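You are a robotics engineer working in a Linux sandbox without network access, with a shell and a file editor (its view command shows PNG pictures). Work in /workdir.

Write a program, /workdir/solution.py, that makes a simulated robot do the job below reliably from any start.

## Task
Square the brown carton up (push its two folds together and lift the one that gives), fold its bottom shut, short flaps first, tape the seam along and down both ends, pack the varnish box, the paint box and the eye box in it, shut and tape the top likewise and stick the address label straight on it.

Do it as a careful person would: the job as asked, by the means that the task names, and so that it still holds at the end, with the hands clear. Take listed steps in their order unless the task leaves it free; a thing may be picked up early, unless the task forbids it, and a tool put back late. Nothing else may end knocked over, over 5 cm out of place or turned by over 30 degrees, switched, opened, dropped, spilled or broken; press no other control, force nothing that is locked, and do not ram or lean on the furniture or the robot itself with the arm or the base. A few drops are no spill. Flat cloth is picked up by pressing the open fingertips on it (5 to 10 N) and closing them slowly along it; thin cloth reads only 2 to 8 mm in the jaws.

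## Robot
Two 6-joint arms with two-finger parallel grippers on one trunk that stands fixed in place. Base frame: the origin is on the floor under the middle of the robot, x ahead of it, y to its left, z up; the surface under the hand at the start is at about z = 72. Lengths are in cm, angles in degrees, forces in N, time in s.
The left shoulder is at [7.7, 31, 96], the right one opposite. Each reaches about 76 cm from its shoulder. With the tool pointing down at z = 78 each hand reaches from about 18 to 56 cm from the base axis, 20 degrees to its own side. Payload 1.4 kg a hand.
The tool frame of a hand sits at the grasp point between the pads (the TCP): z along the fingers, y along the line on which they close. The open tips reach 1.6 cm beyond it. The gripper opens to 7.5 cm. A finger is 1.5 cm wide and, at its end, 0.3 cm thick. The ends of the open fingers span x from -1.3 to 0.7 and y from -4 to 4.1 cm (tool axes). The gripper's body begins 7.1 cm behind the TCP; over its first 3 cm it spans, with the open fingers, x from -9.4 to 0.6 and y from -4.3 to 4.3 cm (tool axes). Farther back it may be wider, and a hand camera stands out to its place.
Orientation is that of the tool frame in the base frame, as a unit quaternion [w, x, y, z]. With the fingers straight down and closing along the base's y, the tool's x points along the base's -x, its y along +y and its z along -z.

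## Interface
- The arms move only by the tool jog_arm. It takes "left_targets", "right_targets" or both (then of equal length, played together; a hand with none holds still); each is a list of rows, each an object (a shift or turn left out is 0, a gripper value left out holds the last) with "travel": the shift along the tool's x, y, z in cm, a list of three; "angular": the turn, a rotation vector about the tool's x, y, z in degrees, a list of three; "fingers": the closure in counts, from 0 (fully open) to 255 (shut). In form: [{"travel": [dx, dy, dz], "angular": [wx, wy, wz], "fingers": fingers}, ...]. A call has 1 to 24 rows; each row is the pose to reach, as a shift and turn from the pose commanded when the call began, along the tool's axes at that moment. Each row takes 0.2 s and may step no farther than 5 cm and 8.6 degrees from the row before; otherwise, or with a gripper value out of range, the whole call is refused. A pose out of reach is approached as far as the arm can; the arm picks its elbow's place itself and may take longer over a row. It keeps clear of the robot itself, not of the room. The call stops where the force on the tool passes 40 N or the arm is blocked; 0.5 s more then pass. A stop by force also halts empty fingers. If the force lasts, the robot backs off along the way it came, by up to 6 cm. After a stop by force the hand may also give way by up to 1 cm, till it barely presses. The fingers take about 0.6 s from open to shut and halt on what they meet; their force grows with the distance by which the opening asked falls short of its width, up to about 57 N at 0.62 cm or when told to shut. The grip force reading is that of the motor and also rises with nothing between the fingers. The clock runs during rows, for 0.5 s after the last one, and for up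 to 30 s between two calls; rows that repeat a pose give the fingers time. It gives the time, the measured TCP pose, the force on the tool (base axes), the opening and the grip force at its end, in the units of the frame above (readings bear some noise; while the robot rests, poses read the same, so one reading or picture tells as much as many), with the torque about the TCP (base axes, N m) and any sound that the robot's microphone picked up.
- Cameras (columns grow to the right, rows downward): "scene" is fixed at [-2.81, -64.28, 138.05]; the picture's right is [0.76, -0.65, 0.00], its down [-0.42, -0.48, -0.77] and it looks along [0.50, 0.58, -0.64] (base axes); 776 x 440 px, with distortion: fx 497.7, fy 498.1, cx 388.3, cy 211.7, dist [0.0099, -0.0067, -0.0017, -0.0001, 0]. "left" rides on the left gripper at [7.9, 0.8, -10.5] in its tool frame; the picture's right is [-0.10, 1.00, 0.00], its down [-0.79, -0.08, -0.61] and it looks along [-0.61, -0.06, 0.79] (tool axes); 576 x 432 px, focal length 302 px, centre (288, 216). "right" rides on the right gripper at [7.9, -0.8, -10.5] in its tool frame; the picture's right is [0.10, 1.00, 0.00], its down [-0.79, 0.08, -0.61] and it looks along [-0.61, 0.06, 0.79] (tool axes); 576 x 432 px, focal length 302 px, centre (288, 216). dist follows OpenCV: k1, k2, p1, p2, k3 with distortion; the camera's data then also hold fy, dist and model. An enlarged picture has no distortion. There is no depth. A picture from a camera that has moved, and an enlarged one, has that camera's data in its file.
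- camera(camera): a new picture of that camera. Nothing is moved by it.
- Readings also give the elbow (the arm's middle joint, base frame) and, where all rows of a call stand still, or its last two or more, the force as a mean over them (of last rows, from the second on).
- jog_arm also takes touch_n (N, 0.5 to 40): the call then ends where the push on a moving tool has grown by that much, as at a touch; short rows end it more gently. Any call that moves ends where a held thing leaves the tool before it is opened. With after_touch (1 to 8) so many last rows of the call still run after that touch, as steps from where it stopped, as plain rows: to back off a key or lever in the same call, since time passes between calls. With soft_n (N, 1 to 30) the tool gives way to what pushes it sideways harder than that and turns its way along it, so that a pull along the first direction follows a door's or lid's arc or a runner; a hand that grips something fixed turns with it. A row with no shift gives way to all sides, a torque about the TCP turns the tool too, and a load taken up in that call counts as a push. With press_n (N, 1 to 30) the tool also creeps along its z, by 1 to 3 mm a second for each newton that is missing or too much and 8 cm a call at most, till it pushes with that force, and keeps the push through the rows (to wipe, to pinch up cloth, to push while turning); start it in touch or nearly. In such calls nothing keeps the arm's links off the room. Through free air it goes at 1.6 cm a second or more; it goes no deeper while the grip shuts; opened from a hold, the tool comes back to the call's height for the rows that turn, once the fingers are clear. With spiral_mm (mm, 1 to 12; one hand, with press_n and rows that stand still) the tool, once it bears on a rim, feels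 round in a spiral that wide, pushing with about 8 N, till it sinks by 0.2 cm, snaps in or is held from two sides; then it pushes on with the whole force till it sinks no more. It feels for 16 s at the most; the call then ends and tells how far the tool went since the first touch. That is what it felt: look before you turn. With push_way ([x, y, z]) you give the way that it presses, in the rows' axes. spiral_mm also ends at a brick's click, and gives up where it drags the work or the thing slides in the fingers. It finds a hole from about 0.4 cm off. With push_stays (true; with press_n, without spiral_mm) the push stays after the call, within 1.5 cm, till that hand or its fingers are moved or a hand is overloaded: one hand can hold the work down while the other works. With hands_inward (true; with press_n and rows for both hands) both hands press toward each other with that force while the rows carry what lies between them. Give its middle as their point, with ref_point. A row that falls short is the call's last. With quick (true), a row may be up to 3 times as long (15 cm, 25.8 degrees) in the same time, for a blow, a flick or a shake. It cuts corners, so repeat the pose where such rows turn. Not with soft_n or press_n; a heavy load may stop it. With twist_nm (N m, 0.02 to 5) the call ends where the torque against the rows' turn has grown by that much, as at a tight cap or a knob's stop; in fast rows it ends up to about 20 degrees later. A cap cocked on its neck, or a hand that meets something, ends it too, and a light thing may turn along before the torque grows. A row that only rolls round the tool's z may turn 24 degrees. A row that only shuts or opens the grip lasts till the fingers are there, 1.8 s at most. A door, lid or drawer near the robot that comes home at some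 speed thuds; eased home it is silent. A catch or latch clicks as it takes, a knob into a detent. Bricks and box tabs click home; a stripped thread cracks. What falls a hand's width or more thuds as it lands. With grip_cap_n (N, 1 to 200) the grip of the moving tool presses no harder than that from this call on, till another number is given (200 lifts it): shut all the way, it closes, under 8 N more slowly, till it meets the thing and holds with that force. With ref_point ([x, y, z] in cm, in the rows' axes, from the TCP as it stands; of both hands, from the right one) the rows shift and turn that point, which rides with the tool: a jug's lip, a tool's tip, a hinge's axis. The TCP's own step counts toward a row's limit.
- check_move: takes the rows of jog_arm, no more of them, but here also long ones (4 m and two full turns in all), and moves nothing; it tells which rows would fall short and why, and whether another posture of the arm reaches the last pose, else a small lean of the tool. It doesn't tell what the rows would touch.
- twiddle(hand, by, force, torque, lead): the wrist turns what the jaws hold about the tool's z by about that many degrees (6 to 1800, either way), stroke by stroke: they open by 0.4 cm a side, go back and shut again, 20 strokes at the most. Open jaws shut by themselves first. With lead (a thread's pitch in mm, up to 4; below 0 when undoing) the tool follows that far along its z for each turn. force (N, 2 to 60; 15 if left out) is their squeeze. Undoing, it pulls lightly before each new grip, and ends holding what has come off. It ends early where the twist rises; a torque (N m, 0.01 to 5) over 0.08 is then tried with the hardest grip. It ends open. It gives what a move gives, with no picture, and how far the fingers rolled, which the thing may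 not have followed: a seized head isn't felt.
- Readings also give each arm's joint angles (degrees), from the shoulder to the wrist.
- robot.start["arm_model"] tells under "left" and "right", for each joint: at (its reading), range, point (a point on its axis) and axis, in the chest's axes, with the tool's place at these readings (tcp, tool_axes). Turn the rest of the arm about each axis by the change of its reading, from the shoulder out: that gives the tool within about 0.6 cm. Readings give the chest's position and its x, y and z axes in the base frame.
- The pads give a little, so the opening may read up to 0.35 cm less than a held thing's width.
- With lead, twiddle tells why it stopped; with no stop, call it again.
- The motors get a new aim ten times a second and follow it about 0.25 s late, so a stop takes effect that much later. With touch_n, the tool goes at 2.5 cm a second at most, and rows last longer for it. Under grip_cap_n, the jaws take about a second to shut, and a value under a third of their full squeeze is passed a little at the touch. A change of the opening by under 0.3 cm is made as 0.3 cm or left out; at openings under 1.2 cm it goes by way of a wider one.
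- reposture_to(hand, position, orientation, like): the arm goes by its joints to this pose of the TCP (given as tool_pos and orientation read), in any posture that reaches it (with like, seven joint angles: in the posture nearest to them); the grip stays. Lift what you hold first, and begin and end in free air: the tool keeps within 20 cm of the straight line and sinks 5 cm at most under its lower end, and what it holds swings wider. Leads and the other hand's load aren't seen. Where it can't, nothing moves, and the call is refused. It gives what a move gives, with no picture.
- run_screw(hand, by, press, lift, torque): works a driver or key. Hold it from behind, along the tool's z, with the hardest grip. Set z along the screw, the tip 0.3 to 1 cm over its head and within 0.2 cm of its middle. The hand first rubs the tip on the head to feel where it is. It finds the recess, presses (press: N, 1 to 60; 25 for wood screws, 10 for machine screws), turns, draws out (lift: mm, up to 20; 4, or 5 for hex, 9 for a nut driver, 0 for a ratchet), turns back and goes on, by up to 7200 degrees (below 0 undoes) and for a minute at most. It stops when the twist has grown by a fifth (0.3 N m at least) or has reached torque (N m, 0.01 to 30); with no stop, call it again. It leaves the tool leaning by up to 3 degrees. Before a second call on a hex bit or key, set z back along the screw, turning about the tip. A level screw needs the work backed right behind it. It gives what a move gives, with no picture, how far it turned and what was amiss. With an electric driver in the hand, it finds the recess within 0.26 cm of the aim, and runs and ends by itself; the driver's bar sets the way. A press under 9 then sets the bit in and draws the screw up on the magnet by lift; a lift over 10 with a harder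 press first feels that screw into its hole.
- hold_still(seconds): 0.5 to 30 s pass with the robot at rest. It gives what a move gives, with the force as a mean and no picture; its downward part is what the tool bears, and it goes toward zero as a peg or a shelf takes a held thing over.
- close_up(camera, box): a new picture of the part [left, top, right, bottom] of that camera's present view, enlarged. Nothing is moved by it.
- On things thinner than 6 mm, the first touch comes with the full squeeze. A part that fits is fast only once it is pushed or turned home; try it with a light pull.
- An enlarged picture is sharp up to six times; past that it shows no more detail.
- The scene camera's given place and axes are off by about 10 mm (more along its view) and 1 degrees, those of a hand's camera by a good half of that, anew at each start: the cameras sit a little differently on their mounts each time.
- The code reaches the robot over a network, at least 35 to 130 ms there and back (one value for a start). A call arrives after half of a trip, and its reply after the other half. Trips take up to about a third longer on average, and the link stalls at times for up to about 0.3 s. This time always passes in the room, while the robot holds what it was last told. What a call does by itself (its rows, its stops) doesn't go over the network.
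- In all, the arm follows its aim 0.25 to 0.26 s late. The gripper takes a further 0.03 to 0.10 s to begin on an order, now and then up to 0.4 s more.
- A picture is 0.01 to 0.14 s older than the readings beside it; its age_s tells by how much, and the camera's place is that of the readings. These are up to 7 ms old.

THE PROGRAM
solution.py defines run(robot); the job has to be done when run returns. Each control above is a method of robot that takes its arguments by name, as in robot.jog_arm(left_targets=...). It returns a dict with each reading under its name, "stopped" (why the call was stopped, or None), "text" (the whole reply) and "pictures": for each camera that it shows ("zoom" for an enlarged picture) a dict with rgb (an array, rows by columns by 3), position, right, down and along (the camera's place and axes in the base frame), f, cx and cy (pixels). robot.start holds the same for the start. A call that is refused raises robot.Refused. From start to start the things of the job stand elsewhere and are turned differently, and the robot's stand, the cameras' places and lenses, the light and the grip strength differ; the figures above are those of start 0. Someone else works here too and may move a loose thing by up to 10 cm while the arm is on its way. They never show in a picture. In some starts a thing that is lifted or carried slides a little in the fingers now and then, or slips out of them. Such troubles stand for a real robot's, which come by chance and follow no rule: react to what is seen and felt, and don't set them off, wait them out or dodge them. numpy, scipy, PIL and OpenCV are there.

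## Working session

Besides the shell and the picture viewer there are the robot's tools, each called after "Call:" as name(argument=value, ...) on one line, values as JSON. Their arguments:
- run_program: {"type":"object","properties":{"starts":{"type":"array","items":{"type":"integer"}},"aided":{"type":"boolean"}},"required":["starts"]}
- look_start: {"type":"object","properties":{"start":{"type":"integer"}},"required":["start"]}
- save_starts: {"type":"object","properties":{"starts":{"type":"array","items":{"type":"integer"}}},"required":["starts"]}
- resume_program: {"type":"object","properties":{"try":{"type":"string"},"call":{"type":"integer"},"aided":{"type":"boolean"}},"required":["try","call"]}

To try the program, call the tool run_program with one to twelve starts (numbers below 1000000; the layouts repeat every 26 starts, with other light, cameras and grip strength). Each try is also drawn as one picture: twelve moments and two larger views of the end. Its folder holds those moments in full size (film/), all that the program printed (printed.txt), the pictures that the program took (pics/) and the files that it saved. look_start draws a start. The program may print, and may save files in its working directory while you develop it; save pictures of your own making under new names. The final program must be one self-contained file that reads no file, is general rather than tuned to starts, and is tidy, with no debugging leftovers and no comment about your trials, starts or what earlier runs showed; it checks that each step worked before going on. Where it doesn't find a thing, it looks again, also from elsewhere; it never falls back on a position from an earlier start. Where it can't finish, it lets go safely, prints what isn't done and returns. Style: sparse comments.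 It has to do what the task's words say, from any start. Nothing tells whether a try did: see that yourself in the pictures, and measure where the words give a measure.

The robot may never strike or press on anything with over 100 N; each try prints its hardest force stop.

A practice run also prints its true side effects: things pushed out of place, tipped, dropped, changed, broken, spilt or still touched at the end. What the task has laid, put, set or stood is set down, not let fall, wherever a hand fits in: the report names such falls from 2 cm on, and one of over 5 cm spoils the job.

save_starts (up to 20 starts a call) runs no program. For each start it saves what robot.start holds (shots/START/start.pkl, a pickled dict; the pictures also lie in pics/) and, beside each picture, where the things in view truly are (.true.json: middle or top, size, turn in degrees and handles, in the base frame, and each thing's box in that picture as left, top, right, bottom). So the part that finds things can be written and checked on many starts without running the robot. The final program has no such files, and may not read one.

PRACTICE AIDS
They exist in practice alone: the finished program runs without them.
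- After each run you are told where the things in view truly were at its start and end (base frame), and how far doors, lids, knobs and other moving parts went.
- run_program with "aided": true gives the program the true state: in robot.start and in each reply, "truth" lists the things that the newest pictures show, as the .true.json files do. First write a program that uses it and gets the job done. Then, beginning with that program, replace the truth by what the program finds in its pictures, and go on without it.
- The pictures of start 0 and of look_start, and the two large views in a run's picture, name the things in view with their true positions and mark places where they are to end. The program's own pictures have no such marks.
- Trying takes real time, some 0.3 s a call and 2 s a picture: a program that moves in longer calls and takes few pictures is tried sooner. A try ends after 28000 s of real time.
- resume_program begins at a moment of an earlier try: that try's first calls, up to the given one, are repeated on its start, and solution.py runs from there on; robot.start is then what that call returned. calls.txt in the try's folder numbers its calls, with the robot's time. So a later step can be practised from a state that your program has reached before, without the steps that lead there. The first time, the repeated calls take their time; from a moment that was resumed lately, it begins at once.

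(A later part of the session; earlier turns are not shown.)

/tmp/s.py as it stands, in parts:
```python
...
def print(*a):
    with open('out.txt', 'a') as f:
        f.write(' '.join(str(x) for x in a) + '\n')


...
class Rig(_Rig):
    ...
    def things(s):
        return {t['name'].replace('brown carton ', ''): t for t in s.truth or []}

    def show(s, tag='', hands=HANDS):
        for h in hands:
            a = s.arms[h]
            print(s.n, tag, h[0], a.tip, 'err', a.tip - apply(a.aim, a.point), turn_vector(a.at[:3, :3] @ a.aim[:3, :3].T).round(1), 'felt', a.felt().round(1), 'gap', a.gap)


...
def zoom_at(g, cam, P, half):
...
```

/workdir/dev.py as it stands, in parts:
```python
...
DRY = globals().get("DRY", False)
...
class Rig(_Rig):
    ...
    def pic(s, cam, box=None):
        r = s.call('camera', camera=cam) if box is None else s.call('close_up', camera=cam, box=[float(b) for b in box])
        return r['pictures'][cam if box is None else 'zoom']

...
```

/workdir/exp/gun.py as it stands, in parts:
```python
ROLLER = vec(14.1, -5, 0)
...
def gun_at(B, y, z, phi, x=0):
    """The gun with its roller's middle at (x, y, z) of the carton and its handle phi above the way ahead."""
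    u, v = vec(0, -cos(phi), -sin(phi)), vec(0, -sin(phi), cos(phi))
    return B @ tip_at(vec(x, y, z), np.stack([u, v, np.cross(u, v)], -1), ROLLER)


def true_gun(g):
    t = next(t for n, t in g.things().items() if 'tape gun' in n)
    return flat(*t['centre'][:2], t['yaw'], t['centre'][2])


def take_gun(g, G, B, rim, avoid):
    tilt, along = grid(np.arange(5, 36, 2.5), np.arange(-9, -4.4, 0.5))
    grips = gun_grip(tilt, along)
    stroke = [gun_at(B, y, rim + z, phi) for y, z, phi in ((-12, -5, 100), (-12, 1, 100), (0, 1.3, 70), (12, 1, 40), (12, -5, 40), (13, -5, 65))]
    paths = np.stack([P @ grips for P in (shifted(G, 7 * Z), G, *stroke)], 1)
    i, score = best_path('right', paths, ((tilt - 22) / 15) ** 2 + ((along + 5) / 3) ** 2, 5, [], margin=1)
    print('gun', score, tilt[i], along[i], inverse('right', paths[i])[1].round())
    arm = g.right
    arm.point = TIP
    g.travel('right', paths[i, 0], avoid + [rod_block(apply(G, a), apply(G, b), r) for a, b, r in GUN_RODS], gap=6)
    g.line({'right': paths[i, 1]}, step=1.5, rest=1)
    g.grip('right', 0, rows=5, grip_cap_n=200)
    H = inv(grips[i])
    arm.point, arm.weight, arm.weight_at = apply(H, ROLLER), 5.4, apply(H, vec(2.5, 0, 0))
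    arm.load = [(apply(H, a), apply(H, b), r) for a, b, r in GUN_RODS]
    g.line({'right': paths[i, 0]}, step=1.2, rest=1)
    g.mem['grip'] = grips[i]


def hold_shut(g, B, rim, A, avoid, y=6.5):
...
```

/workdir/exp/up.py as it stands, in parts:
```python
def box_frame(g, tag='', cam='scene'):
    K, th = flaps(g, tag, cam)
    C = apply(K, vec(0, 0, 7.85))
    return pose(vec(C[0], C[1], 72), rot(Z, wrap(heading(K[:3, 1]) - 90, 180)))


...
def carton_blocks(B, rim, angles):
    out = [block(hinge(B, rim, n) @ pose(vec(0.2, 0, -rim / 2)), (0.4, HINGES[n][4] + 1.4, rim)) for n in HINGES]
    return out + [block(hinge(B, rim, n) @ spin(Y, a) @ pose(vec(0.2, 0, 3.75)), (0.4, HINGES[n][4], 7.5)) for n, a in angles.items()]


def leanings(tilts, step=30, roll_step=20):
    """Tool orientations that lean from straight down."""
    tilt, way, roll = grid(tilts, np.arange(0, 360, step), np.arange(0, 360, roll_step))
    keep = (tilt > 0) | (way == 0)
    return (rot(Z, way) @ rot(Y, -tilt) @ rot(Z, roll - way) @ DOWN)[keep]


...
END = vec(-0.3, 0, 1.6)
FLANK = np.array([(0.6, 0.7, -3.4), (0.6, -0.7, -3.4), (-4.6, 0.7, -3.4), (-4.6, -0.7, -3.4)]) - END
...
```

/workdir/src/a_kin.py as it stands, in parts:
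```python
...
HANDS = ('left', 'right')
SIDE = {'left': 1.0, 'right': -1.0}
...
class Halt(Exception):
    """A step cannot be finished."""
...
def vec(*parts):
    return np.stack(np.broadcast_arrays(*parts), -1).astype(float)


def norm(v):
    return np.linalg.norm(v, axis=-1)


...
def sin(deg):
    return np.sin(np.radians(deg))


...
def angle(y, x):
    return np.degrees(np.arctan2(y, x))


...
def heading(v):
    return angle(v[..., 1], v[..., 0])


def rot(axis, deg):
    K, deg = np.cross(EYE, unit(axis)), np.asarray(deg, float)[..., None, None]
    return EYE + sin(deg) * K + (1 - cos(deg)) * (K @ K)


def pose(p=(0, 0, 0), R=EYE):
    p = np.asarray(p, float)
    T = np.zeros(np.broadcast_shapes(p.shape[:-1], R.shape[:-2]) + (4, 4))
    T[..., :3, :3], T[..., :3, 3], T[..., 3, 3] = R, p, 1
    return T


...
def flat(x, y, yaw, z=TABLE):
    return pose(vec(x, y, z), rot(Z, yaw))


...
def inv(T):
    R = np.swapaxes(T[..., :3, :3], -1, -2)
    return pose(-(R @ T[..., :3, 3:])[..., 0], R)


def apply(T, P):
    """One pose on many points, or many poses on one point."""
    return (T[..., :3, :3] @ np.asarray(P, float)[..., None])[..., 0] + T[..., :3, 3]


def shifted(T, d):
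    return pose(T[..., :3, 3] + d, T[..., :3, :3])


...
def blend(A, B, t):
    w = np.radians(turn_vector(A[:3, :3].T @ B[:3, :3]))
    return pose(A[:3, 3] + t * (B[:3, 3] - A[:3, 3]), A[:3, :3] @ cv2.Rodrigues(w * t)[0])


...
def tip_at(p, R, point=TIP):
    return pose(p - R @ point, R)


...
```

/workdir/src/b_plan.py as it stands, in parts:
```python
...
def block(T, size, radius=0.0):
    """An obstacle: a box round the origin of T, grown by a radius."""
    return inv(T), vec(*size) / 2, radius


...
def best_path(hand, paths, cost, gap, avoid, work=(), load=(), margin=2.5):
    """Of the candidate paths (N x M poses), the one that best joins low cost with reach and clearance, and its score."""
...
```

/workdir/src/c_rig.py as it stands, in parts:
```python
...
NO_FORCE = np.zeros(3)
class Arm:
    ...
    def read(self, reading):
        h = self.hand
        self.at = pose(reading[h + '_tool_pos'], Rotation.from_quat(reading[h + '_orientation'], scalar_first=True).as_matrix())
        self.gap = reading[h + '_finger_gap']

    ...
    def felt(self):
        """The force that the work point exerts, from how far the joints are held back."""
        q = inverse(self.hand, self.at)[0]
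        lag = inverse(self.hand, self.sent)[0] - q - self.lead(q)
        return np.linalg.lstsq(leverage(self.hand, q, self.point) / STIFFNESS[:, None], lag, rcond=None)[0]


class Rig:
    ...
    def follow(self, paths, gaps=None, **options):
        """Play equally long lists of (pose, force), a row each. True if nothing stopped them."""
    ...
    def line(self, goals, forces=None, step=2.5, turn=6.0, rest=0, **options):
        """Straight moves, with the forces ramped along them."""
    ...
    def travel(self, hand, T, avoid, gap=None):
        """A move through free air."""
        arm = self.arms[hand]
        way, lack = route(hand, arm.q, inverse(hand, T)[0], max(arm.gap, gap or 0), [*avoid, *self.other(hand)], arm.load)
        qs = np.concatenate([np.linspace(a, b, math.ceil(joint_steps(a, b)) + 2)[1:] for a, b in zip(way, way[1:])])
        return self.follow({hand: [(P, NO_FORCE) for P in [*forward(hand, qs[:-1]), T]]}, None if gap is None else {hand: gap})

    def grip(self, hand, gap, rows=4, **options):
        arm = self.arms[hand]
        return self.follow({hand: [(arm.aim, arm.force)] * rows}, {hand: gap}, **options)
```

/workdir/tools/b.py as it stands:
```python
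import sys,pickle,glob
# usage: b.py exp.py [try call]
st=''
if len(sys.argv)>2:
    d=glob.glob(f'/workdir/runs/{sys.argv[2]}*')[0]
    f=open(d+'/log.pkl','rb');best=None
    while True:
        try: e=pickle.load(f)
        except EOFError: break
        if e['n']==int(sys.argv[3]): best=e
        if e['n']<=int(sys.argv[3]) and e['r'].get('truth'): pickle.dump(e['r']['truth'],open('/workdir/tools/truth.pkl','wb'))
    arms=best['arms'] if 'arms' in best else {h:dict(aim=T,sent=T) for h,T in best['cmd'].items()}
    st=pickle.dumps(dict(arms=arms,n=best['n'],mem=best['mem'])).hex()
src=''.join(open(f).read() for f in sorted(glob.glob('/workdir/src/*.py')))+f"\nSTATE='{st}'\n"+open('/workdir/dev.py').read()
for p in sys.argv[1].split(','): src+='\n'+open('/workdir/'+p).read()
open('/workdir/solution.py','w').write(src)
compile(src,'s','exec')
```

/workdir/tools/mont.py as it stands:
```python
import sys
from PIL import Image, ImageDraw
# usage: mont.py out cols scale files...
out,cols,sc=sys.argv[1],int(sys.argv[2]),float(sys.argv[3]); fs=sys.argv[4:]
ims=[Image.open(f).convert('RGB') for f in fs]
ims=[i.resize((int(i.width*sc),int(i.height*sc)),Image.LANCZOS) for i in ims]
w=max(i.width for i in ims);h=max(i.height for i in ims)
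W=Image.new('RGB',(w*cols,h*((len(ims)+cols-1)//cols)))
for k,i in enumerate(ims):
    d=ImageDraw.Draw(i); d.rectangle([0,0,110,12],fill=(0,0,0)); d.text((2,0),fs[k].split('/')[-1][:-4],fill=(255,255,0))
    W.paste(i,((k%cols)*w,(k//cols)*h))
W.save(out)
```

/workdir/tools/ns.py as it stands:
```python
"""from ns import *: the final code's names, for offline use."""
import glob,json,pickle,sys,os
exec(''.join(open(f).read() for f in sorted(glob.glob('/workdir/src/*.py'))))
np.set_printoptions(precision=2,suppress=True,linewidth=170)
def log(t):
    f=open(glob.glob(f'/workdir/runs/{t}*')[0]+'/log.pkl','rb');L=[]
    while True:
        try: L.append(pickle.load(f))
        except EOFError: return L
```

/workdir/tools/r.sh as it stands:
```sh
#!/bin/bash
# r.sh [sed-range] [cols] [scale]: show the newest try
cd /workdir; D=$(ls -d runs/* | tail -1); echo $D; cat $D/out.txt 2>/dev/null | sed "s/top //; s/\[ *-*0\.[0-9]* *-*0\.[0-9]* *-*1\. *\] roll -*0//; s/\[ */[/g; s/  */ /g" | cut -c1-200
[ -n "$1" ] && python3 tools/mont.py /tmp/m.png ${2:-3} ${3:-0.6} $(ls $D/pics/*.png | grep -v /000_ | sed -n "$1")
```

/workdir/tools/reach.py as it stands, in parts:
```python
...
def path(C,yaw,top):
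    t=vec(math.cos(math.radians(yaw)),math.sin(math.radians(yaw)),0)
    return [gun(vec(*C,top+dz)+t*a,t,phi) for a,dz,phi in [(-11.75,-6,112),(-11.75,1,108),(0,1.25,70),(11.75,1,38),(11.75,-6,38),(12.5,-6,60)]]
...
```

```bash
cd /workdir; ls runs/033_start30 runs/046_start30; cat >> exp/up.py <<'E'


def carry(g, frames, z, blocks, avoid):
    """Move the carton through these poses, squeezed between two fingertips at height z of its end walls."""
    frames = np.array(frames)
    grips = {}
    for h in HANDS:
        s = SIDE[h]
        Rs = leanings(np.arange(24, 91, 11), 20, 30)
        Rs = Rs[Rs[:, 1, 2] * -s > 0.5]
        local = tip_at(vec(0, 10.7 * s, z), Rs, END)
        paths = np.concatenate([frames[0] @ shifted(local, 4 * s * Y)[:, None], frames[::2] @ local[:, None], frames[-1] @ shifted(local, 4 * s * Y)[:, None]], 1)
        flank = (FLANK @ np.swapaxes(Rs, 1, 2))[..., 1] * s
        i, score = best_path(h, paths, (np.maximum(1.5 - flank.min(1), 0) * 2) ** 2 + ((Rs[:, 1, 2] * -s - 0.7) / 0.3) ** 2, 0, avoid)
        print('carry', h, score, Rs[i][:, 2], Rs[i][:, 0])
        grips[h] = local[i]
        g.arms[h].point = END
        g.travel(h, paths[i, 0], avoid + blocks, gap=0)
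    at = lambda B, out=0: {h: B @ shifted(grips[h], out * SIDE[h] * Y) for h in HANDS}
    F = lambda B, f: {h: -SIDE[h] * f * B[:3, 1] for h in HANDS}
    g.line(at(frames[0]), step=1)
    g.line(at(frames[0]), F(frames[0], 6), rest=1)
    g.follow({h: [(at(B)[h], F(B, 6)[h]) for B in frames] for h in HANDS})
    g.line(at(frames[-1]), rest=1)
    g.line(at(frames[-1], 4))
E
cat > exp/e2.py <<'E'
@guarded
def run(g):
    A = dict(near=47, far=38, left=90, right=90)
    avoid = [block(flat(69.2, -22, 0, 85.3), (19.3, 42, 26.5))]
    G = flat(40.1, -54.9, 8, 74.9)
    B = box_frame(g, 'free')
    rim = 17.6
    B1 = flat(42, -15, 15)
    carry(g, [shifted(blend(B, B1, t), Z * min(0.8, 6 * t, 6 - 6 * t)) for t in np.linspace(0, 1, 11)], 14, carton_blocks(B, rim, A), avoid)
    B = B1 if DRY else box_frame(g, 'moved')
    blocks = avoid + carton_blocks(B, rim, A)
    take_gun(g, G, B, rim, blocks)
    g.show('lifted', ['right'])
    hold_shut(g, B, rim, A, avoid)
    B = B1 if DRY else box_frame(g, 'held', 'left'); g.show('held', ['left'])
    g.travel('right', gun_at(B, -16, rim - 4, 95) @ g.mem['grip'], blocks)
    g.line({'right': g.right.aim}, rest=1)
    g.show('ready', ['right'])
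    g.pic('scene'); print([t for n, t in g.things().items() if 'gun' in n or 'tape' in n])
    g.pic('left'); g.pic('right')
E
sed -i 's/((-12, -5, 100), (-12, 1, 100), (0, 1.3, 70), (12, 1, 40), (12, -5, 40), (13, -5, 65))/((-14, -5, 95), (-12, 1, 95), (0, 1.3, 70), (12, 1, 46), (12, -5, 46), (13, -5, 65))/' exp/gun.py
python3 tools/b.py exp/up.py,exp/gun.py,exp/e2.py 047 210 && python3 tools/dry.py 30 v
```

```text
runs/033_start30:
calls.txt
film
film.png
log.pkl
out.txt
pics
printed.txt
solution.py

runs/046_start30:
calls.txt
film
film.png
log.pkl
out.txt
pics
printed.txt
solution.py
211 free C [41.8 -6.9 84.6] hd -11 top [-0.  0. -1.] roll -0 th 87.8 Bb=38 Bf=47 Bl=93 Br=88
carry left 0.0007861317662504323 [-0.12 -0.71 -0.69] [-0.83 -0.31  0.46]
carry right 0.0007861317662504323 [ 0.12  0.71 -0.69] [-0.05  0.7   0.71]
gun 1.271459341063689 30.0 -7.5 [ 6.  6. 61. 55. 55. 16. 23. 37.]
224 lifted r [ 54.76 -57.89  81.9 ] err [0. 0. 0.] [0. 0. 0.] felt [-0.  0.  0.] gap 0.0
hold 0.0 45 0 90 [ 0.18 -0.68 -0.71] [-0.18  0.68 -0.71]
226 held l [40.32 -8.72 90.  ] err [0. 0. 0.] [0. 0. 0.] felt [ -0.   0. -12.] gap 7.5
229 ready r [ 46.14 -30.45  85.6 ] err [0. 0. 0.] [0. 0. 0.] felt [ 0. -0.  0.] gap 0.0
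[{'name': 'red tape gun', 'centre': [40.1, -54.9, 74.9], 'size': [30.7, 12.5, 5.8], 'yaw': 8.0, 'tilt': 0, 'foot_top_z': [72.0, 77.8], 'handles': [[31.1, -57.9, 74.9]]}]
calls 22 rows 201
```

Call:
resume_program(try="047_start30", call=210, aided=true)

```text
start 30: the program ran to its end; ended at 298 s after 24 calls; force stops 0; side effects: order carton back bottom is still touched; order carton front bottom is still touched; order gun is still touched; picture: runs/048_start30/film.png
truly, at the start (base frame, cm): brown carton middle [38.8, -14.5, 72.2], turned -90.0 degrees; varnish box middle [31.3, 28.8, 74.1], turned 90.0 degrees; brown carton inside top [34.3, -14.5, 79.8], turned -90.0 degrees; paint box middle [27.0, 3.2, 73.6], turned -145.0 degrees; eye box middle [27.3, 19.8, 73.4], turned -170.0 degrees; address label middle [50.3, 12.0, 79.5], turned -90.0 degrees; brown carton left wall middle [38.8, -11.5, 72.8], turned to 2.0 degrees (shut 90.0, open 0.0); brown carton left bottom flap middle [30.3, -11.5, 72.8], turned to 0.0 degrees (shut 90.0, open 0.0); brown carton front bottom flap middle [29.9, -14.5, 72.2], turned to 0.0 degrees (shut 90.0, open 0.0); brown carton left top flap middle [47.3, -11.5, 72.8], turned to 0.0 degrees (shut 90.0, open 0.0); brown carton front top flap middle [47.7, -14.5, 72.2], turned to 0.0 degrees (shut 90.0, open 0.0); label feeder middle [52.9, 12.0, 75.7], turned -90.0 degrees; brown carton back wall middle [38.8, -29.5, 73.1], turned to 178.0 degrees (shut 90.0, open 0.0); brown carton back bottom flap middle [29.9, -29.5, 73.1], turned to 0.0 degrees (shut 90.0, open 0.0); brown carton back top flap middle [47.7, -29.5, 73.1], turned to 0.0 degrees (shut 90.0, open 0.0); brown carton right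 wall middle [38.8, -32.5, 72.4], turned to 2.0 degrees (shut 90.0, open 0.0)
truly, at the end (base frame, cm): brown carton middle [35.0, -16.5, 84.6], turned -75.0 degrees; varnish box middle [31.3, 28.8, 74.1], turned 90.0 degrees; brown carton inside top [42.5, -14.6, 89.1], turned -75.0 degrees; paint box middle [27.8, 0.9, 73.6], turned -155.0 degrees; eye box middle [27.3, 19.8, 73.4], turned -170.0 degrees; brown carton left bottom flap middle [40.7, -8.2, 89.1], turned to 93.3 degrees (shut 90.0, open 0.0); brown carton left wall middle [39.8, -4.5, 84.6], turned to 87.5 degrees (shut 90.0, open 0.0); brown carton back bottom flap middle [46.4, -14.2, 90.3], turned to 81.2 degrees (shut 90.0, open 0.0); brown carton front bottom flap middle [38.7, -15.5, 89.7], turned to 90.3 degrees (shut 90.0, open 0.0); red tape gun middle [49.5, -36.1, 100.3], turned 39.0 degrees; brown carton back wall middle [50.0, -13.2, 84.6], turned to 92.5 degrees (shut 90.0, open 0.0); brown carton right bottom flap middle [44.4, -21.5, 89.3], turned to 90.0 degrees (shut 90.0, open 0.0); brown carton front top flap middle [35.0, -16.5, 75.8], turned to -0.0 degrees (shut 90.0, open 0.0); brown carton right wall middle [45.3, -25.2, 84.6], turned to 87.5 degrees (shut 90.0, open 0.0); brown carton right top flap middle [45.2, -25.2, 76.2], turned to 0.1 degrees (shut 90.0, open 0.0); leaflet middle [69.2, -22.0, 85.3], turned -90.0 degrees
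truly, parts that move: brown carton left wall turns from 90 (shut) to 0 (open) degrees: 2 at the start, 2 to 87.5 on the way, 87.5 at the end; brown carton left bottom flap turns from 90 (shut) to 0 (open) degrees: 0 at the start, 0 to 93.3 on the way, 93.3 at the end; brown carton front bottom flap turns from 90 (shut) to 0 (open) degrees: 0 at the start, 0 to 90.3 on the way, 90.3 at the end; brown carton left top flap turns from 90 (shut) to 0 (open) degrees: 0 at the start, 0 to 0 on the way, 0 at the end; brown carton front top flap turns from 90 (shut) to 0 (open) degrees: 0 at the start, 0 to 0.3 on the way, -0 at the end; brown carton back wall turns from 90 (shut) to 0 (open) degrees: 178 at the start, 92.2 to 178 on the way, 92.5 at the end; brown carton back bottom flap turns from 90 (shut) to 0 (open) degrees: 0 at the start, 0 to 81.2 on the way, 81.2 at the end; brown carton back top flap turns from 90 (shut) to 0 (open) degrees: 0 at the start, 0 to 1.3 on the way, 1 at the end
```

```bash
cd /workdir; tools/r.sh; D=$(ls -d runs/* | tail -1); python3 tools/mont.py /tmp/m.png 2 0.9 $(ls $D/pics/*.png | tail -4)
```

```text
runs/048_start30
211 free C [41.8 -6.9 84.6] hd -11 th 87.8 Bb=38 Bf=47 Bl=93 Br=88
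carry left 0.0007861317662504323 [-0.12 -0.71 -0.69] [-0.83 -0.31 0.46]
carry right 0.0007861317662504323 [0.12 0.71 -0.69] [-0.05 0.7 0.71]
221 moved C [42.4 -14.5 84.6] hd 15 th 87.4 Bb=38 Bf=47 Bl=93 Br=88
gun 1.271459341063689 30.0 -7.5 [6. 6. 62. 56. 55. 12. 23. 37.]
225 lifted r [55.08 -58.44 82.79] err [0.32 -0.55 0.89] [-0.7 -1. 0. ] felt [0.4 0.1 -0.5] gap 2.16
hold 0.0 45 0 90 [0.18 -0.68 -0.71] [-0.18 0.68 -0.71]
228 held C [42.4 -14.5 84.6] hd 15 th 87.5 Bb=81 Bf=90 Bl=93 Br=90
228 held l [41.51 -7.87 90.41] err [0.75 0.38 0.41] [0.8 -1.2 0.2] felt [0.3 -2.2 -13.3] gap 7.52
231 ready r [47.12 -30.06 86.12] err [0.6 -0.06 0.52] [-0. -1. -0.2] felt [0.1 0.2 -1. ] gap 2.16
[{'name': 'red tape gun', 'centre': [49.5, -36.1, 100.3], 'size': [30.7, 12.5, 5.8], 'yaw': 39.0, 'tilt': 99, 'foot_top_z': [84.3, 116.4], 'handles': [[47.8, -35.5, 109.7]]}]
```

View /tmp/m.png

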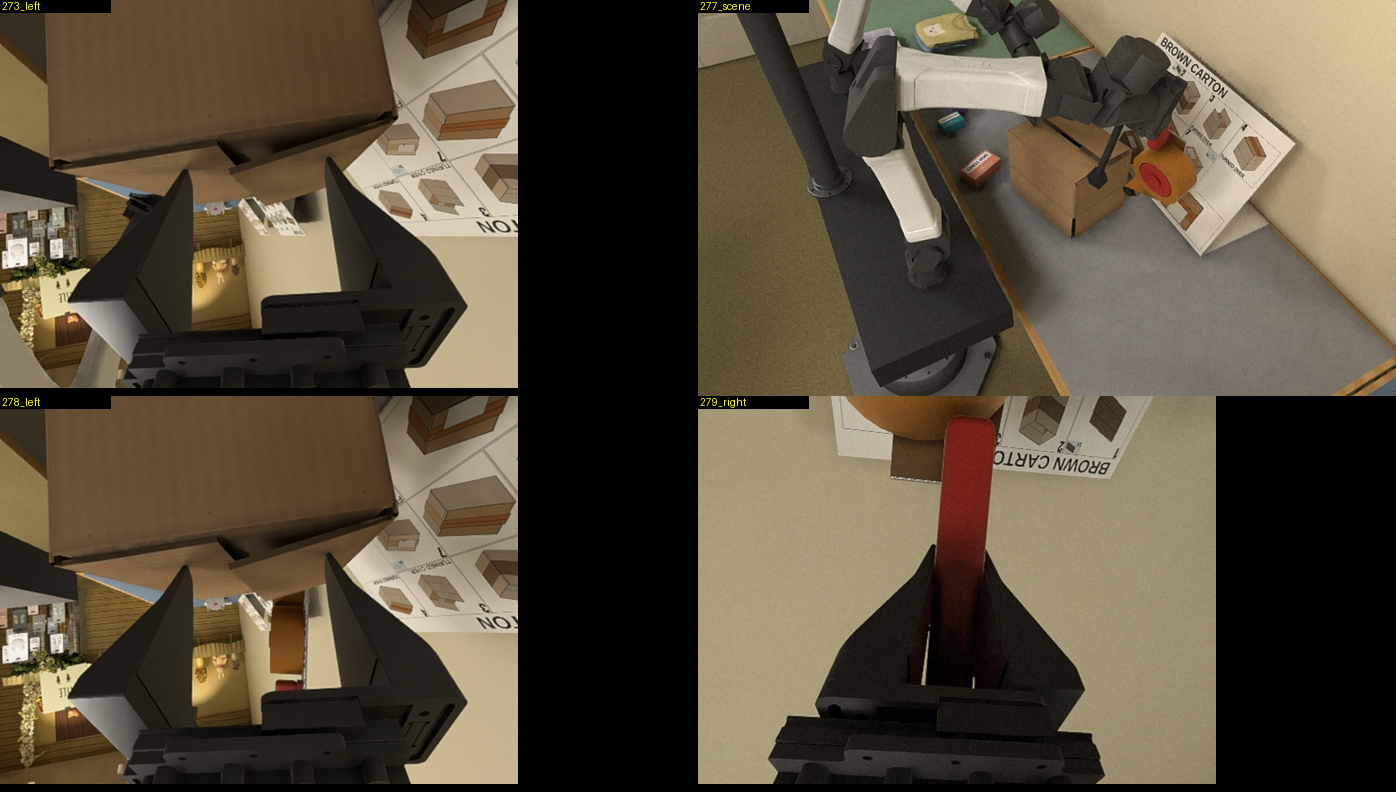

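```bash
cd /workdir; cat >> exp/gun.py <<'E'


def held_gun(g):
    """True pose of the held gun."""
    t = next((t for n, t in g.things().items() if 'tape gun' in n), None)
    G0 = g.right.at @ inv(g.mem['grip'])
    if t is None or DRY:
        return G0
    d = np.array(t['handles'][0]) - t['centre']
    def miss(w):
        R = Rotation.from_rotvec(w, degrees=True).as_matrix() @ G0[:3, :3]
        return [*(R @ vec(-9.33, -1.72, 0) - d) / 0.08, (np.degrees(np.arccos(R[2, 2])) - t['tilt']) / 0.5, sin(heading(R[:, 0]) - t['yaw']) * norm(R[:2, 0]) * 100, *(w / 4)]
    return pose(t['centre'], Rotation.from_rotvec(least_squares(miss, np.zeros(3)).x, degrees=True).as_matrix() @ G0[:3, :3])


def tell(g, tag, cam='scene', box=None):
    B = box_frame(g, tag, cam)
    G = inv(B) @ held_gun(g)
    print('     roller', apply(G, ROLLER).round(1), 'phi %.0f' % angle(-G[2, 0], -G[1, 0]), 'w', G[:3, 2].round(2), 'felt', (B[:3, :3].T @ g.right.felt()).round(1), (B[:3, :3].T @ g.left.felt()).round(1),
          [t for n, t in g.things().items() if 'tape' in n and 'gun' not in n])
    return B
E
cat > exp/e2.py <<'E'
@guarded
def run(g):
    rim = 17.6
    B = tell(g, 'start')
    Q = B[:3, :3]
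    H = inv(held_gun(g)) @ g.right.at
    g.mem['grip'] = H
    g.right.point = apply(inv(H), ROLLER)
    go = lambda y, z, phi, F=NO_FORCE, **k: g.line({'right': gun_at(B, y, rim + z, phi) @ H}, {'right': Q @ F}, **k)
    g.line({'left': shifted(g.left.aim, -0.8 * Q[:, 0])}, {'left': -17 * Z}, rest=1)
    go(-14, -4.5, 95, rest=1); tell(g, 'near')
    go(-12, -4.5, 95, vec(0, 3, 0), step=0.7, rest=2); tell(g, 'press'); zoom_at(g, 'scene', apply(B, vec(0, -11, 15)), 70)
    go(-12, -2, 95, vec(0, 3, 0), step=0.7, rest=1); tell(g, 'up'); zoom_at(g, 'scene', apply(B, vec(0, -11, 15)), 70)
    go(-12, 0.3, 95, vec(0, 3, 0), step=0.7, rest=1); tell(g, 'up')
    go(-11.5, 1.2, 92, vec(0, 2, -2), step=0.5, rest=1); tell(g, 'corner'); zoom_at(g, 'scene', apply(B, vec(0, -11, 15)), 70)
    go(-9, 1.5, 90, vec(0, 2, -7), step=0.7, rest=1); tell(g, 'top'); zoom_at(g, 'scene', apply(B, vec(0, -9, 15)), 70)
    go(-2, 1.5, 88, vec(0, 2, -9), step=1, rest=1); tell(g, 'top'); zoom_at(g, 'scene', apply(B, vec(0, -7, 15)), 70)
    g.pic('left')
E
python3 tools/b.py exp/up.py,exp/gun.py,exp/e2.py 048 234 && python3 tools/dry.py 30
```

```text
     roller [-0.  -2.  19.1] phi 88 w [-1.  0. -0.] felt [-0.  2. -9.] [ -0.   0. -17.] []
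calls 27 rows 40
```

Call:
resume_program(try="048_start30", call=234, aided=true)

```text
start 30: the program ran to its end; ended at 319 s after 28 calls; force stops 0; side effects: order carton back bottom is still touched; order carton front bottom is still touched; picture: runs/049_start30/film.png
truly, at the start (base frame, cm): brown carton middle [38.8, -14.5, 72.2], turned -90.0 degrees; varnish box middle [31.3, 28.8, 74.1], turned 90.0 degrees; brown carton inside top [34.3, -14.5, 79.8], turned -90.0 degrees; paint box middle [27.0, 3.2, 73.6], turned -145.0 degrees; eye box middle [27.3, 19.8, 73.4], turned -170.0 degrees; address label middle [50.3, 12.0, 79.5], turned -90.0 degrees; brown carton left wall middle [38.8, -11.5, 72.8], turned to 2.0 degrees (shut 90.0, open 0.0); brown carton left bottom flap middle [30.3, -11.5, 72.8], turned to 0.0 degrees (shut 90.0, open 0.0); brown carton front bottom flap middle [29.9, -14.5, 72.2], turned to 0.0 degrees (shut 90.0, open 0.0); brown carton left top flap middle [47.3, -11.5, 72.8], turned to 0.0 degrees (shut 90.0, open 0.0); brown carton front top flap middle [47.7, -14.5, 72.2], turned to 0.0 degrees (shut 90.0, open 0.0); label feeder middle [52.9, 12.0, 75.7], turned -90.0 degrees; brown carton back wall middle [38.8, -29.5, 73.1], turned to 178.0 degrees (shut 90.0, open 0.0); brown carton back bottom flap middle [29.9, -29.5, 73.1], turned to 0.0 degrees (shut 90.0, open 0.0); brown carton back top flap middle [47.7, -29.5, 73.1], turned to 0.0 degrees (shut 90.0, open 0.0); brown carton right wall middle [38.8, -32.5, 72.4], turned to 2.0 degrees (shut 90.0, open 0.0)
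truly, at the end (base frame, cm): brown carton middle [35.0, -16.6, 84.6], turned -75.0 degrees; varnish box middle [31.3, 28.8, 74.1], turned 90.0 degrees; brown carton inside top [42.4, -14.6, 89.1], turned -75.0 degrees; paint box middle [27.8, 0.9, 73.6], turned -155.0 degrees; eye box middle [27.3, 19.8, 73.4], turned -170.0 degrees; address label middle [50.3, 12.0, 79.5], turned -90.0 degrees; brown carton left bottom flap middle [40.6, -8.3, 89.1], turned to 93.3 degrees (shut 90.0, open 0.0); brown carton left wall middle [39.8, -4.6, 84.6], turned to 87.7 degrees (shut 90.0, open 0.0); brown carton back bottom flap middle [46.3, -14.2, 90.4], turned to 80.3 degrees (shut 90.0, open 0.0); brown carton front bottom flap middle [38.7, -15.6, 89.7], turned to 90.4 degrees (shut 90.0, open 0.0); brown carton back wall middle [50.0, -13.2, 84.6], turned to 92.3 degrees (shut 90.0, open 0.0); brown carton right bottom flap middle [44.3, -21.5, 89.3], turned to 90.7 degrees (shut 90.0, open 0.0); brown carton front top flap middle [35.0, -16.6, 75.8], turned to 0.6 degrees (shut 90.0, open 0.0); brown carton right wall middle [45.2, -25.2, 84.6], turned to 87.7 degrees (shut 90.0, open 0.0); brown carton right top flap middle [45.2, -25.2, 76.2], turned to 0.1 degrees (shut 90.0, open 0.0); label feeder middle [52.9, 12.0, 75.7], turned -90.0 degrees
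truly, parts that move: brown carton left wall turns from 90 (shut) to 0 (open) degrees: 2 at the start, 2 to 87.7 on the way, 87.7 at the end; brown carton left bottom flap turns from 90 (shut) to 0 (open) degrees: 0 at the start, 0 to 93.3 on the way, 93.3 at the end; brown carton front bottom flap turns from 90 (shut) to 0 (open) degrees: 0 at the start, 0 to 90.4 on the way, 90.4 at the end; brown carton left top flap turns from 90 (shut) to 0 (open) degrees: 0 at the start, 0 to 0 on the way, 0 at the end; brown carton front top flap turns from 90 (shut) to 0 (open) degrees: 0 at the start, -0.7 to 0.6 on the way, 0.6 at the end; brown carton back wall turns from 90 (shut) to 0 (open) degrees: 178 at the start, 92.2 to 178 on the way, 92.3 at the end; brown carton back bottom flap turns from 90 (shut) to 0 (open) degrees: 0 at the start, 0 to 80.4 on the way, 80.3 at the end; brown carton back top flap turns from 90 (shut) to 0 (open) degrees: 0 at the start, 0 to 2.2 on the way, 2.2 at the end
```

```bash
cd /workdir; tools/r.sh; D=$(ls -d runs/* | tail -1); python3 tools/mont.py /tmp/m.png 3 0.6 $(ls $D/pics/*zoom*.png | tail -5) $(ls $D/pics/*left*.png | tail -1)
```

```text
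runs/049_start30
235 start C [42.5 -14.6 84.6] hd 15 th 87.7 Bb=80 Bf=90 Bl=93 Br=90
 roller [-0.7 -48.2 2.7] phi 2 w [0. -0.03 1. ] felt [0.1 0.1 -1. ] [-0.2 -2. -13.3] []
239 near C [42.4 -14.6 84.6] hd 15 th 87.7 Bb=80 Bf=90 Bl=93 Br=91
 roller [-0.7 -48.1 2.7] phi 2 w [0. -0.04 1. ] felt [8.2 4.1 -3.7] [-0.7 -0.7 -16.7] []
241 press C [42.4 -14.6 84.6] hd 15 th 87.7 Bb=80 Bf=90 Bl=93 Br=91
 roller [-0.7 -48.1 2.6] phi 2 w [0. -0.03 1. ] felt [8.8 5.5 -3.9] [-0.7 -0.7 -16.7] []
245 up C [42.4 -14.6 84.6] hd 15 th 87.7 Bb=80 Bf=90 Bl=93 Br=91
 roller [-0.7 -48.1 2.6] phi 2 w [0. -0.03 1. ] felt [8.1 5.1 -3.8] [-0.7 -0.7 -16.7] []
249 up C [42.4 -14.6 84.6] hd 15 th 87.7 Bb=80 Bf=90 Bl=93 Br=91
 roller [-0.7 -48.1 2.6] phi 2 w [0. -0.03 1. ] felt [7.5 4.7 -3.7] [-0.7 -0.7 -16.7] []
251 corner C [42.4 -14.6 84.6] hd 15 th 87.7 Bb=80 Bf=90 Bl=93 Br=91
 roller [-0.7 -48.2 2.7] phi 2 w [0. -0.03 1. ] felt [7. 4.3 -4.8] [-0.7 -0.7 -16.7] []
255 C [42.4 -14.6 84.6] hd 15 top th 87.7 Bb=80 Bf=90 Bl=93 Br=91
 roller [-0.7 -48.2 2.7] phi 1 w [-0. -0.03 1. ] felt [5.4 4.1 -6.8] [-0.8 -0.6 -16.7] []
259 C [42.4 -14.6 84.6] hd 15 top th 87.7 Bb=80 Bf=90 Bl=93 Br=91
 roller [-12.8 -5.2 0.1] phi 68 w [-0.93 -0.11 0.35] felt [4. 3.6 -7. ] [-0.8 -0.6 -16.7] []
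```

View /tmp/m.png

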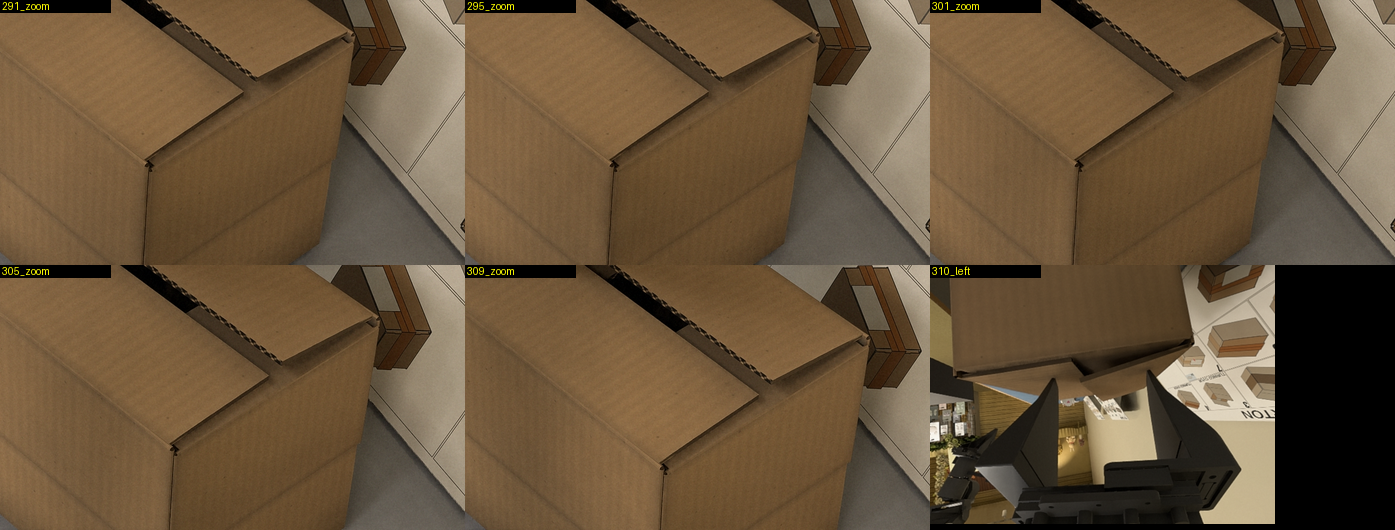

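```bash
cd /workdir; python3 - <<'E'
import sys; sys.path.insert(0,'tools')
from ns import *
for e in log('049')[:8]:
    r=e['r']; print(e['n'],r.get('right_tool_pos'),r.get('right_finger_gap'),[t for t in r.get('truth',[]) or [] if 'gun' in t['name']])
E
tail -32 runs/049_start30/calls.txt | cut -c1-150 | head -12; python3 tools/mont.py /tmp/m.png 3 0.6 $(ls runs/049_start30/pics/*scene*.png | sed -n '1,3p;$p') $(ls runs/049_start30/film/* | tail -2)
```

```text
235 None None [{'name': 'red tape gun', 'centre': [39.5, -57.9, 74.9], 'size': [30.7, 12.5, 5.8], 'yaw': 7.0, 'tilt': 0, 'foot_top_z': [72.0, 77.8], 'handles': [[30.5, -60.8, 74.9]]}]
236 [49.59, -34.59, 109.18] 0.0 [{'name': 'red tape gun', 'centre': [39.5, -57.9, 74.9], 'size': [30.7, 12.5, 5.8], 'yaw': 7.0, 'tilt': 0, 'foot_top_z': [72.0, 77.8], 'handles': [[30.5, -60.8, 74.9]]}]
238 [23.81, -63.53, 87.73] 0.0 [{'name': 'red tape gun', 'centre': [39.5, -57.9, 74.9], 'size': [30.7, 12.5, 5.8], 'yaw': 7.0, 'tilt': 0, 'foot_top_z': [72.0, 77.8], 'handles': [[30.5, -60.8, 74.9]]}]
239 None None [{'name': 'red tape gun', 'centre': [39.5, -57.9, 74.9], 'size': [30.7, 12.5, 5.8], 'yaw': 7.0, 'tilt': 0, 'foot_top_z': [72.0, 77.8], 'handles': [[30.5, -60.8, 74.9]]}]
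240 [23.26, -59.37, 87.0] 0.0 [{'name': 'red tape gun', 'centre': [39.5, -57.9, 74.9], 'size': [30.7, 12.5, 5.8], 'yaw': 7.0, 'tilt': 0, 'foot_top_z': [72.0, 77.8], 'handles': [[30.5, -60.8, 74.9]]}]
241 None None [{'name': 'red tape gun', 'centre': [39.5, -57.9, 74.9], 'size': [30.7, 12.5, 5.8], 'yaw': 7.0, 'tilt': 0, 'foot_top_z': [72.0, 77.8], 'handles': [[30.5, -60.8, 74.9]]}]
242 None None [{'name': 'red tape gun', 'centre': [39.5, -57.9, 74.9], 'size': [30.7, 12.5, 5.8], 'yaw': 7.0, 'tilt': 0, 'foot_top_z': [72.0, 77.8], 'handles': [[30.5, -60.8, 74.9]]}]
243 None None [{'name': 'red tape gun', 'centre': [39.5, -57.9, 74.9], 'size': [30.7, 12.5, 5.8], 'yaw': 7.0, 'tilt': 0, 'foot_top_z': [72.0, 77.8], 'handles': [[30.5, -60.8, 74.9]]}]
231 298.6 s jog_arm
232 298.7 s camera
233 298.7 s camera
234 298.8 s camera
235 298.9 s camera
236 300.1 s jog_arm
237 305.5 s jog_arm
238 307.4 s jog_arm
239 307.5 s camera
240 309.1 s jog_arm
241 309.1 s camera
242 309.2 s camera
```

View /tmp/m.png

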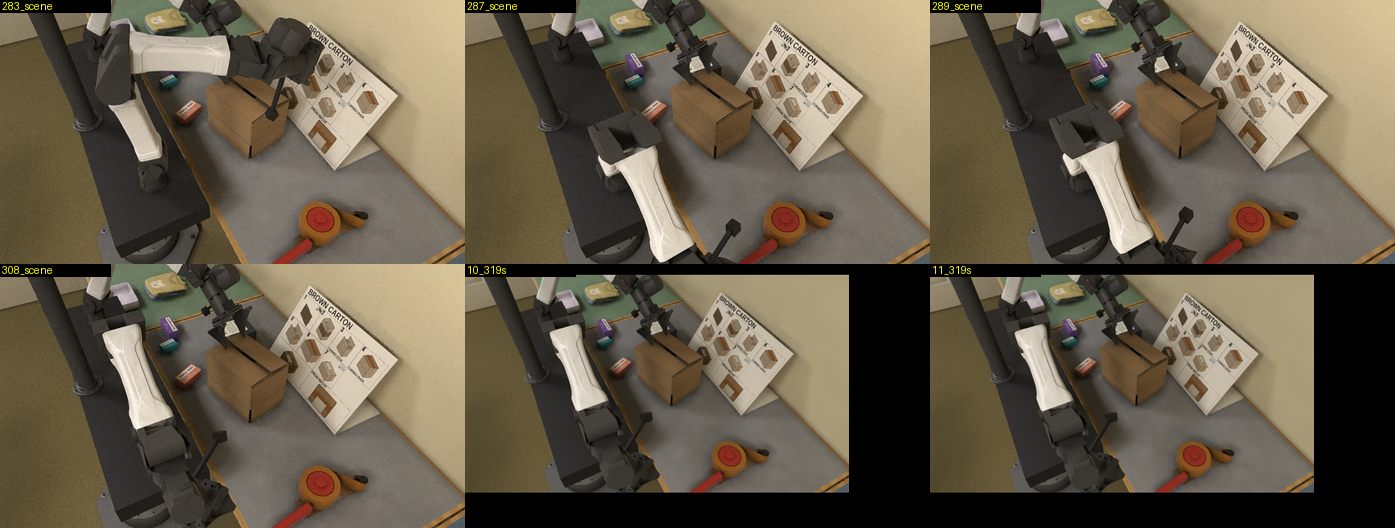

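```bash
cd /workdir; python3 - <<'E'
s=open('exp/gun.py').read()
s=s.replace("""    g.line({'right': paths[i, 1]}, step=1.5, rest=1)
    g.grip('right', 0, rows=5, grip_cap_n=200)
""","""    g.pic('right')
    G = true_gun(g)
    paths[i, :2] = shifted(G, 7 * Z) @ grips[i], G @ grips[i]
    g.line({'right': paths[i, 0]})
    g.line({'right': paths[i, 1]}, step=1.5, rest=1)
    g.grip('right', 0, rows=5, grip_cap_n=200)
    if arm.gap < 1.5 and not DRY:
        raise Halt('missed the gun')
""")
open('exp/gun.py','w').write(s)
s=open('exp/e2.py').read()
s=s.replace("""    B = tell(g, 'start')
""","""    A = dict(near=47, far=38, left=90, right=90)
    avoid = [block(flat(69.2, -22, 0, 85.3), (19.3, 42, 26.5))]
    B = box_frame(g, 'moved')
    blocks = avoid + carton_blocks(B, rim, A)
    take_gun(g, flat(40.1, -54.9, 8, 74.9), B, rim, blocks)
    hold_shut(g, B @ pose(vec(-0.5, 0, 0)), rim, A, avoid)
    g.travel('right', gun_at(B, -16, rim - 4, 95) @ g.mem['grip'], blocks)
    g.line({'right': g.right.aim}, rest=1)
    B = tell(g, 'start')
""").replace("""    g.line({'left': shifted(g.left.aim, -0.8 * Q[:, 0])}, {'left': -17 * Z}, rest=1)
""","""    g.line({'left': g.left.aim @ pose(R=rot(Z, 0))}, {'left': -15 * Z}, rest=1)
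""")
open('exp/e2.py','w').write(s)
E
python3 tools/b.py exp/up.py,exp/gun.py,exp/e2.py 048 220 && sed -i "s/    G = true_gun(g)/    G = G if DRY else true_gun(g)/" exp/gun.py && python3 tools/b.py exp/up.py,exp/gun.py,exp/e2.py 048 220 && python3 tools/dry.py 30
```

```text
     roller [-0.  -2.  19.1] phi 88 w [-1.  0.  0.] felt [ 0.  2. -9.] [ -0.   0. -15.] []
calls 39 rows 149
```

Call:
resume_program(try="048_start30", call=220, aided=true)

```text
start 30: the program ran to its end; ended at 313 s after 39 calls; force stops 0; side effects: order carton back bottom is still touched; order carton front bottom is still touched; order gun is still touched; picture: runs/050_start30/film.png
truly, at the start (base frame, cm): brown carton middle [38.8, -14.5, 72.2], turned -90.0 degrees; varnish box middle [31.3, 28.8, 74.1], turned 90.0 degrees; brown carton inside top [34.3, -14.5, 79.8], turned -90.0 degrees; paint box middle [27.0, 3.2, 73.6], turned -145.0 degrees; eye box middle [27.3, 19.8, 73.4], turned -170.0 degrees; address label middle [50.3, 12.0, 79.5], turned -90.0 degrees; brown carton left wall middle [38.8, -11.5, 72.8], turned to 2.0 degrees (shut 90.0, open 0.0); brown carton left bottom flap middle [30.3, -11.5, 72.8], turned to 0.0 degrees (shut 90.0, open 0.0); brown carton front bottom flap middle [29.9, -14.5, 72.2], turned to 0.0 degrees (shut 90.0, open 0.0); brown carton left top flap middle [47.3, -11.5, 72.8], turned to 0.0 degrees (shut 90.0, open 0.0); brown carton front top flap middle [47.7, -14.5, 72.2], turned to 0.0 degrees (shut 90.0, open 0.0); label feeder middle [52.9, 12.0, 75.7], turned -90.0 degrees; brown carton back wall middle [38.8, -29.5, 73.1], turned to 178.0 degrees (shut 90.0, open 0.0); brown carton back bottom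 flap middle [29.9, -29.5, 73.1], turned to 0.0 degrees (shut 90.0, open 0.0); brown carton back top flap middle [47.7, -29.5, 73.1], turned to 0.0 degrees (shut 90.0, open 0.0); brown carton right wall middle [38.8, -32.5, 72.4], turned to 2.0 degrees (shut 90.0, open 0.0)
truly, at the end (base frame, cm): brown carton middle [35.0, -16.5, 84.6], turned -75.0 degrees; varnish box middle [31.3, 28.8, 74.1], turned 90.0 degrees; brown carton inside top [42.4, -14.6, 89.1], turned -75.0 degrees; paint box middle [27.8, 0.9, 73.6], turned -155.0 degrees; eye box middle [27.3, 19.8, 73.4], turned -170.0 degrees; address label middle [50.3, 12.0, 79.5], turned -90.0 degrees; brown carton left bottom flap middle [40.7, -8.2, 89.1], turned to 93.3 degrees (shut 90.0, open 0.0); brown carton left wall middle [39.8, -4.5, 84.6], turned to 87.6 degrees (shut 90.0, open 0.0); brown carton back bottom flap middle [46.4, -14.2, 90.1], turned to 84.8 degrees (shut 90.0, open 0.0); brown carton front bottom flap middle [38.7, -15.5, 89.7], turned to 90.4 degrees (shut 90.0, open 0.0); red tape gun middle [45.1, -27.3, 105.3], turned -84.0 degrees; brown carton back wall middle [50.0, -13.2, 84.6], turned to 92.4 degrees (shut 90.0, open 0.0); brown carton right bottom flap middle [44.4, -21.5, 89.3], turned to 90.6 degrees (shut 90.0, open 0.0); brown carton front top flap middle [35.0, -16.5, 75.8], turned to 0.3 degrees (shut 90.0, open 0.0); brown carton right wall middle [45.2, -25.2, 84.6], turned to 87.6 degrees (shut 90.0, open 0.0); brown carton right top flap middle [45.2, -25.2, 76.2], turned to 0.1 degrees (shut 90.0, open 0.0)
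truly, parts that move: brown carton left wall turns from 90 (shut) to 0 (open) degrees: 2 at the start, 2 to 87.6 on the way, 87.6 at the end; brown carton left bottom flap turns from 90 (shut) to 0 (open) degrees: 0 at the start, 0 to 93.3 on the way, 93.3 at the end; brown carton front bottom flap turns from 90 (shut) to 0 (open) degrees: 0 at the start, 0 to 90.4 on the way, 90.4 at the end; brown carton left top flap turns from 90 (shut) to 0 (open) degrees: 0 at the start, 0 to 0 on the way, 0 at the end; brown carton front top flap turns from 90 (shut) to 0 (open) degrees: 0 at the start, 0 to 0.3 on the way, 0.3 at the end; brown carton back wall turns from 90 (shut) to 0 (open) degrees: 178 at the start, 92.2 to 178 on the way, 92.4 at the end; brown carton back bottom flap turns from 90 (shut) to 0 (open) degrees: 0 at the start, 0 to 84.8 on the way, 84.8 at the end; brown carton back top flap turns from 90 (shut) to 0 (open) degrees: 0 at the start, 0 to 1.3 on the way, 1 at the end
```

```bash
cd /workdir; tools/r.sh; D=$(ls -d runs/* | tail -1); python3 tools/mont.py /tmp/m.png 3 0.6 $(ls $D/pics/*zoom*.png | tail -5) $(ls $D/pics/*left*.png | tail -1)
```

```text
runs/050_start30
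221 moved C [42.4 -14.5 84.6] hd 15 th 87.4 Bb=38 Bf=47 Bl=93 Br=88
gun 1.271459341063689 30.0 -7.5 [6. 6. 62. 56. 55. 12. 23. 37.]
hold 0.0 45 0 90 [0.18 -0.68 -0.71] [-0.18 0.68 -0.71]
233 start C [42.5 -14.5 84.6] hd 15 th 87.4 Bb=83 Bf=90 Bl=93 Br=90
 roller [3.3 -17. 14.6] phi 93 w [-0.99 0. -0.15] felt [0.3 0.2 -1.2] [-0.1 -2.4 -13.5] []
236 near C [42.5 -14.5 84.6] hd 15 th 87.4 Bb=84 Bf=90 Bl=93 Br=91
 roller [0.3 -13.8 13.3] phi 95 w [-1. 0.01 -0.01] felt [0.6 0.1 -1.4] [-0. -2.3 -16.3] []
238 press C [42.5 -14.5 84.6] hd 15 th 87.5 Bb=84 Bf=90 Bl=93 Br=91
 roller [0.5 -12.4 13.4] phi 95 w [-1. 0.03 -0.01] felt [0.9 3.6 -1.8] [-0. -2.3 -16.3] []
242 up C [42.5 -14.5 84.6] hd 15 th 87.5 Bb=84 Bf=90 Bl=93 Br=91
 roller [0.2 -12.4 15.7] phi 95 w [-1. 0. -0.01] felt [0.7 3.5 -1. ] [0. -2.3 -16.3] []
246 up C [42.5 -14.5 84.6] hd 15 th 87.5 Bb=84 Bf=90 Bl=93 Br=91
 roller [0.6 -11.9 18.3] phi 95 w [-1. 0.03 -0.02] felt [0.8 3.4 -1.8] [0. -2.3 -16.3] []
248 corner C [42.5 -14.5 84.6] hd 15 th 87.5 Bb=84 Bf=90 Bl=93 Br=91
 roller [0.3 -12.1 18.3] phi 92 w [-1. 0.02 0. ] felt [-0.3 2.5 -0.8] [0.1 -2.2 -16.3] []
252 C [42.4 -14.5 84.6] hd 15 top th 87.5 Bb=84 Bf=90 Bl=93 Br=91
 roller [-0.3 -12.1 18.1] phi 86 w [-1. 0.05 0.02] felt [-0.3 4.1 -4.9] [0.1 -2.2 -16.3] []
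256 C [42.4 -14.6 84.6] hd 15 top th 87.6 Bb=85 Bf=90 Bl=93 Br=91
 roller [-0.8 -11.7 18.4] phi 75 w [-1. 0.09 0.02] felt [-1. 8.3 -6.5] [0.1 -2.1 -16.3] []
```

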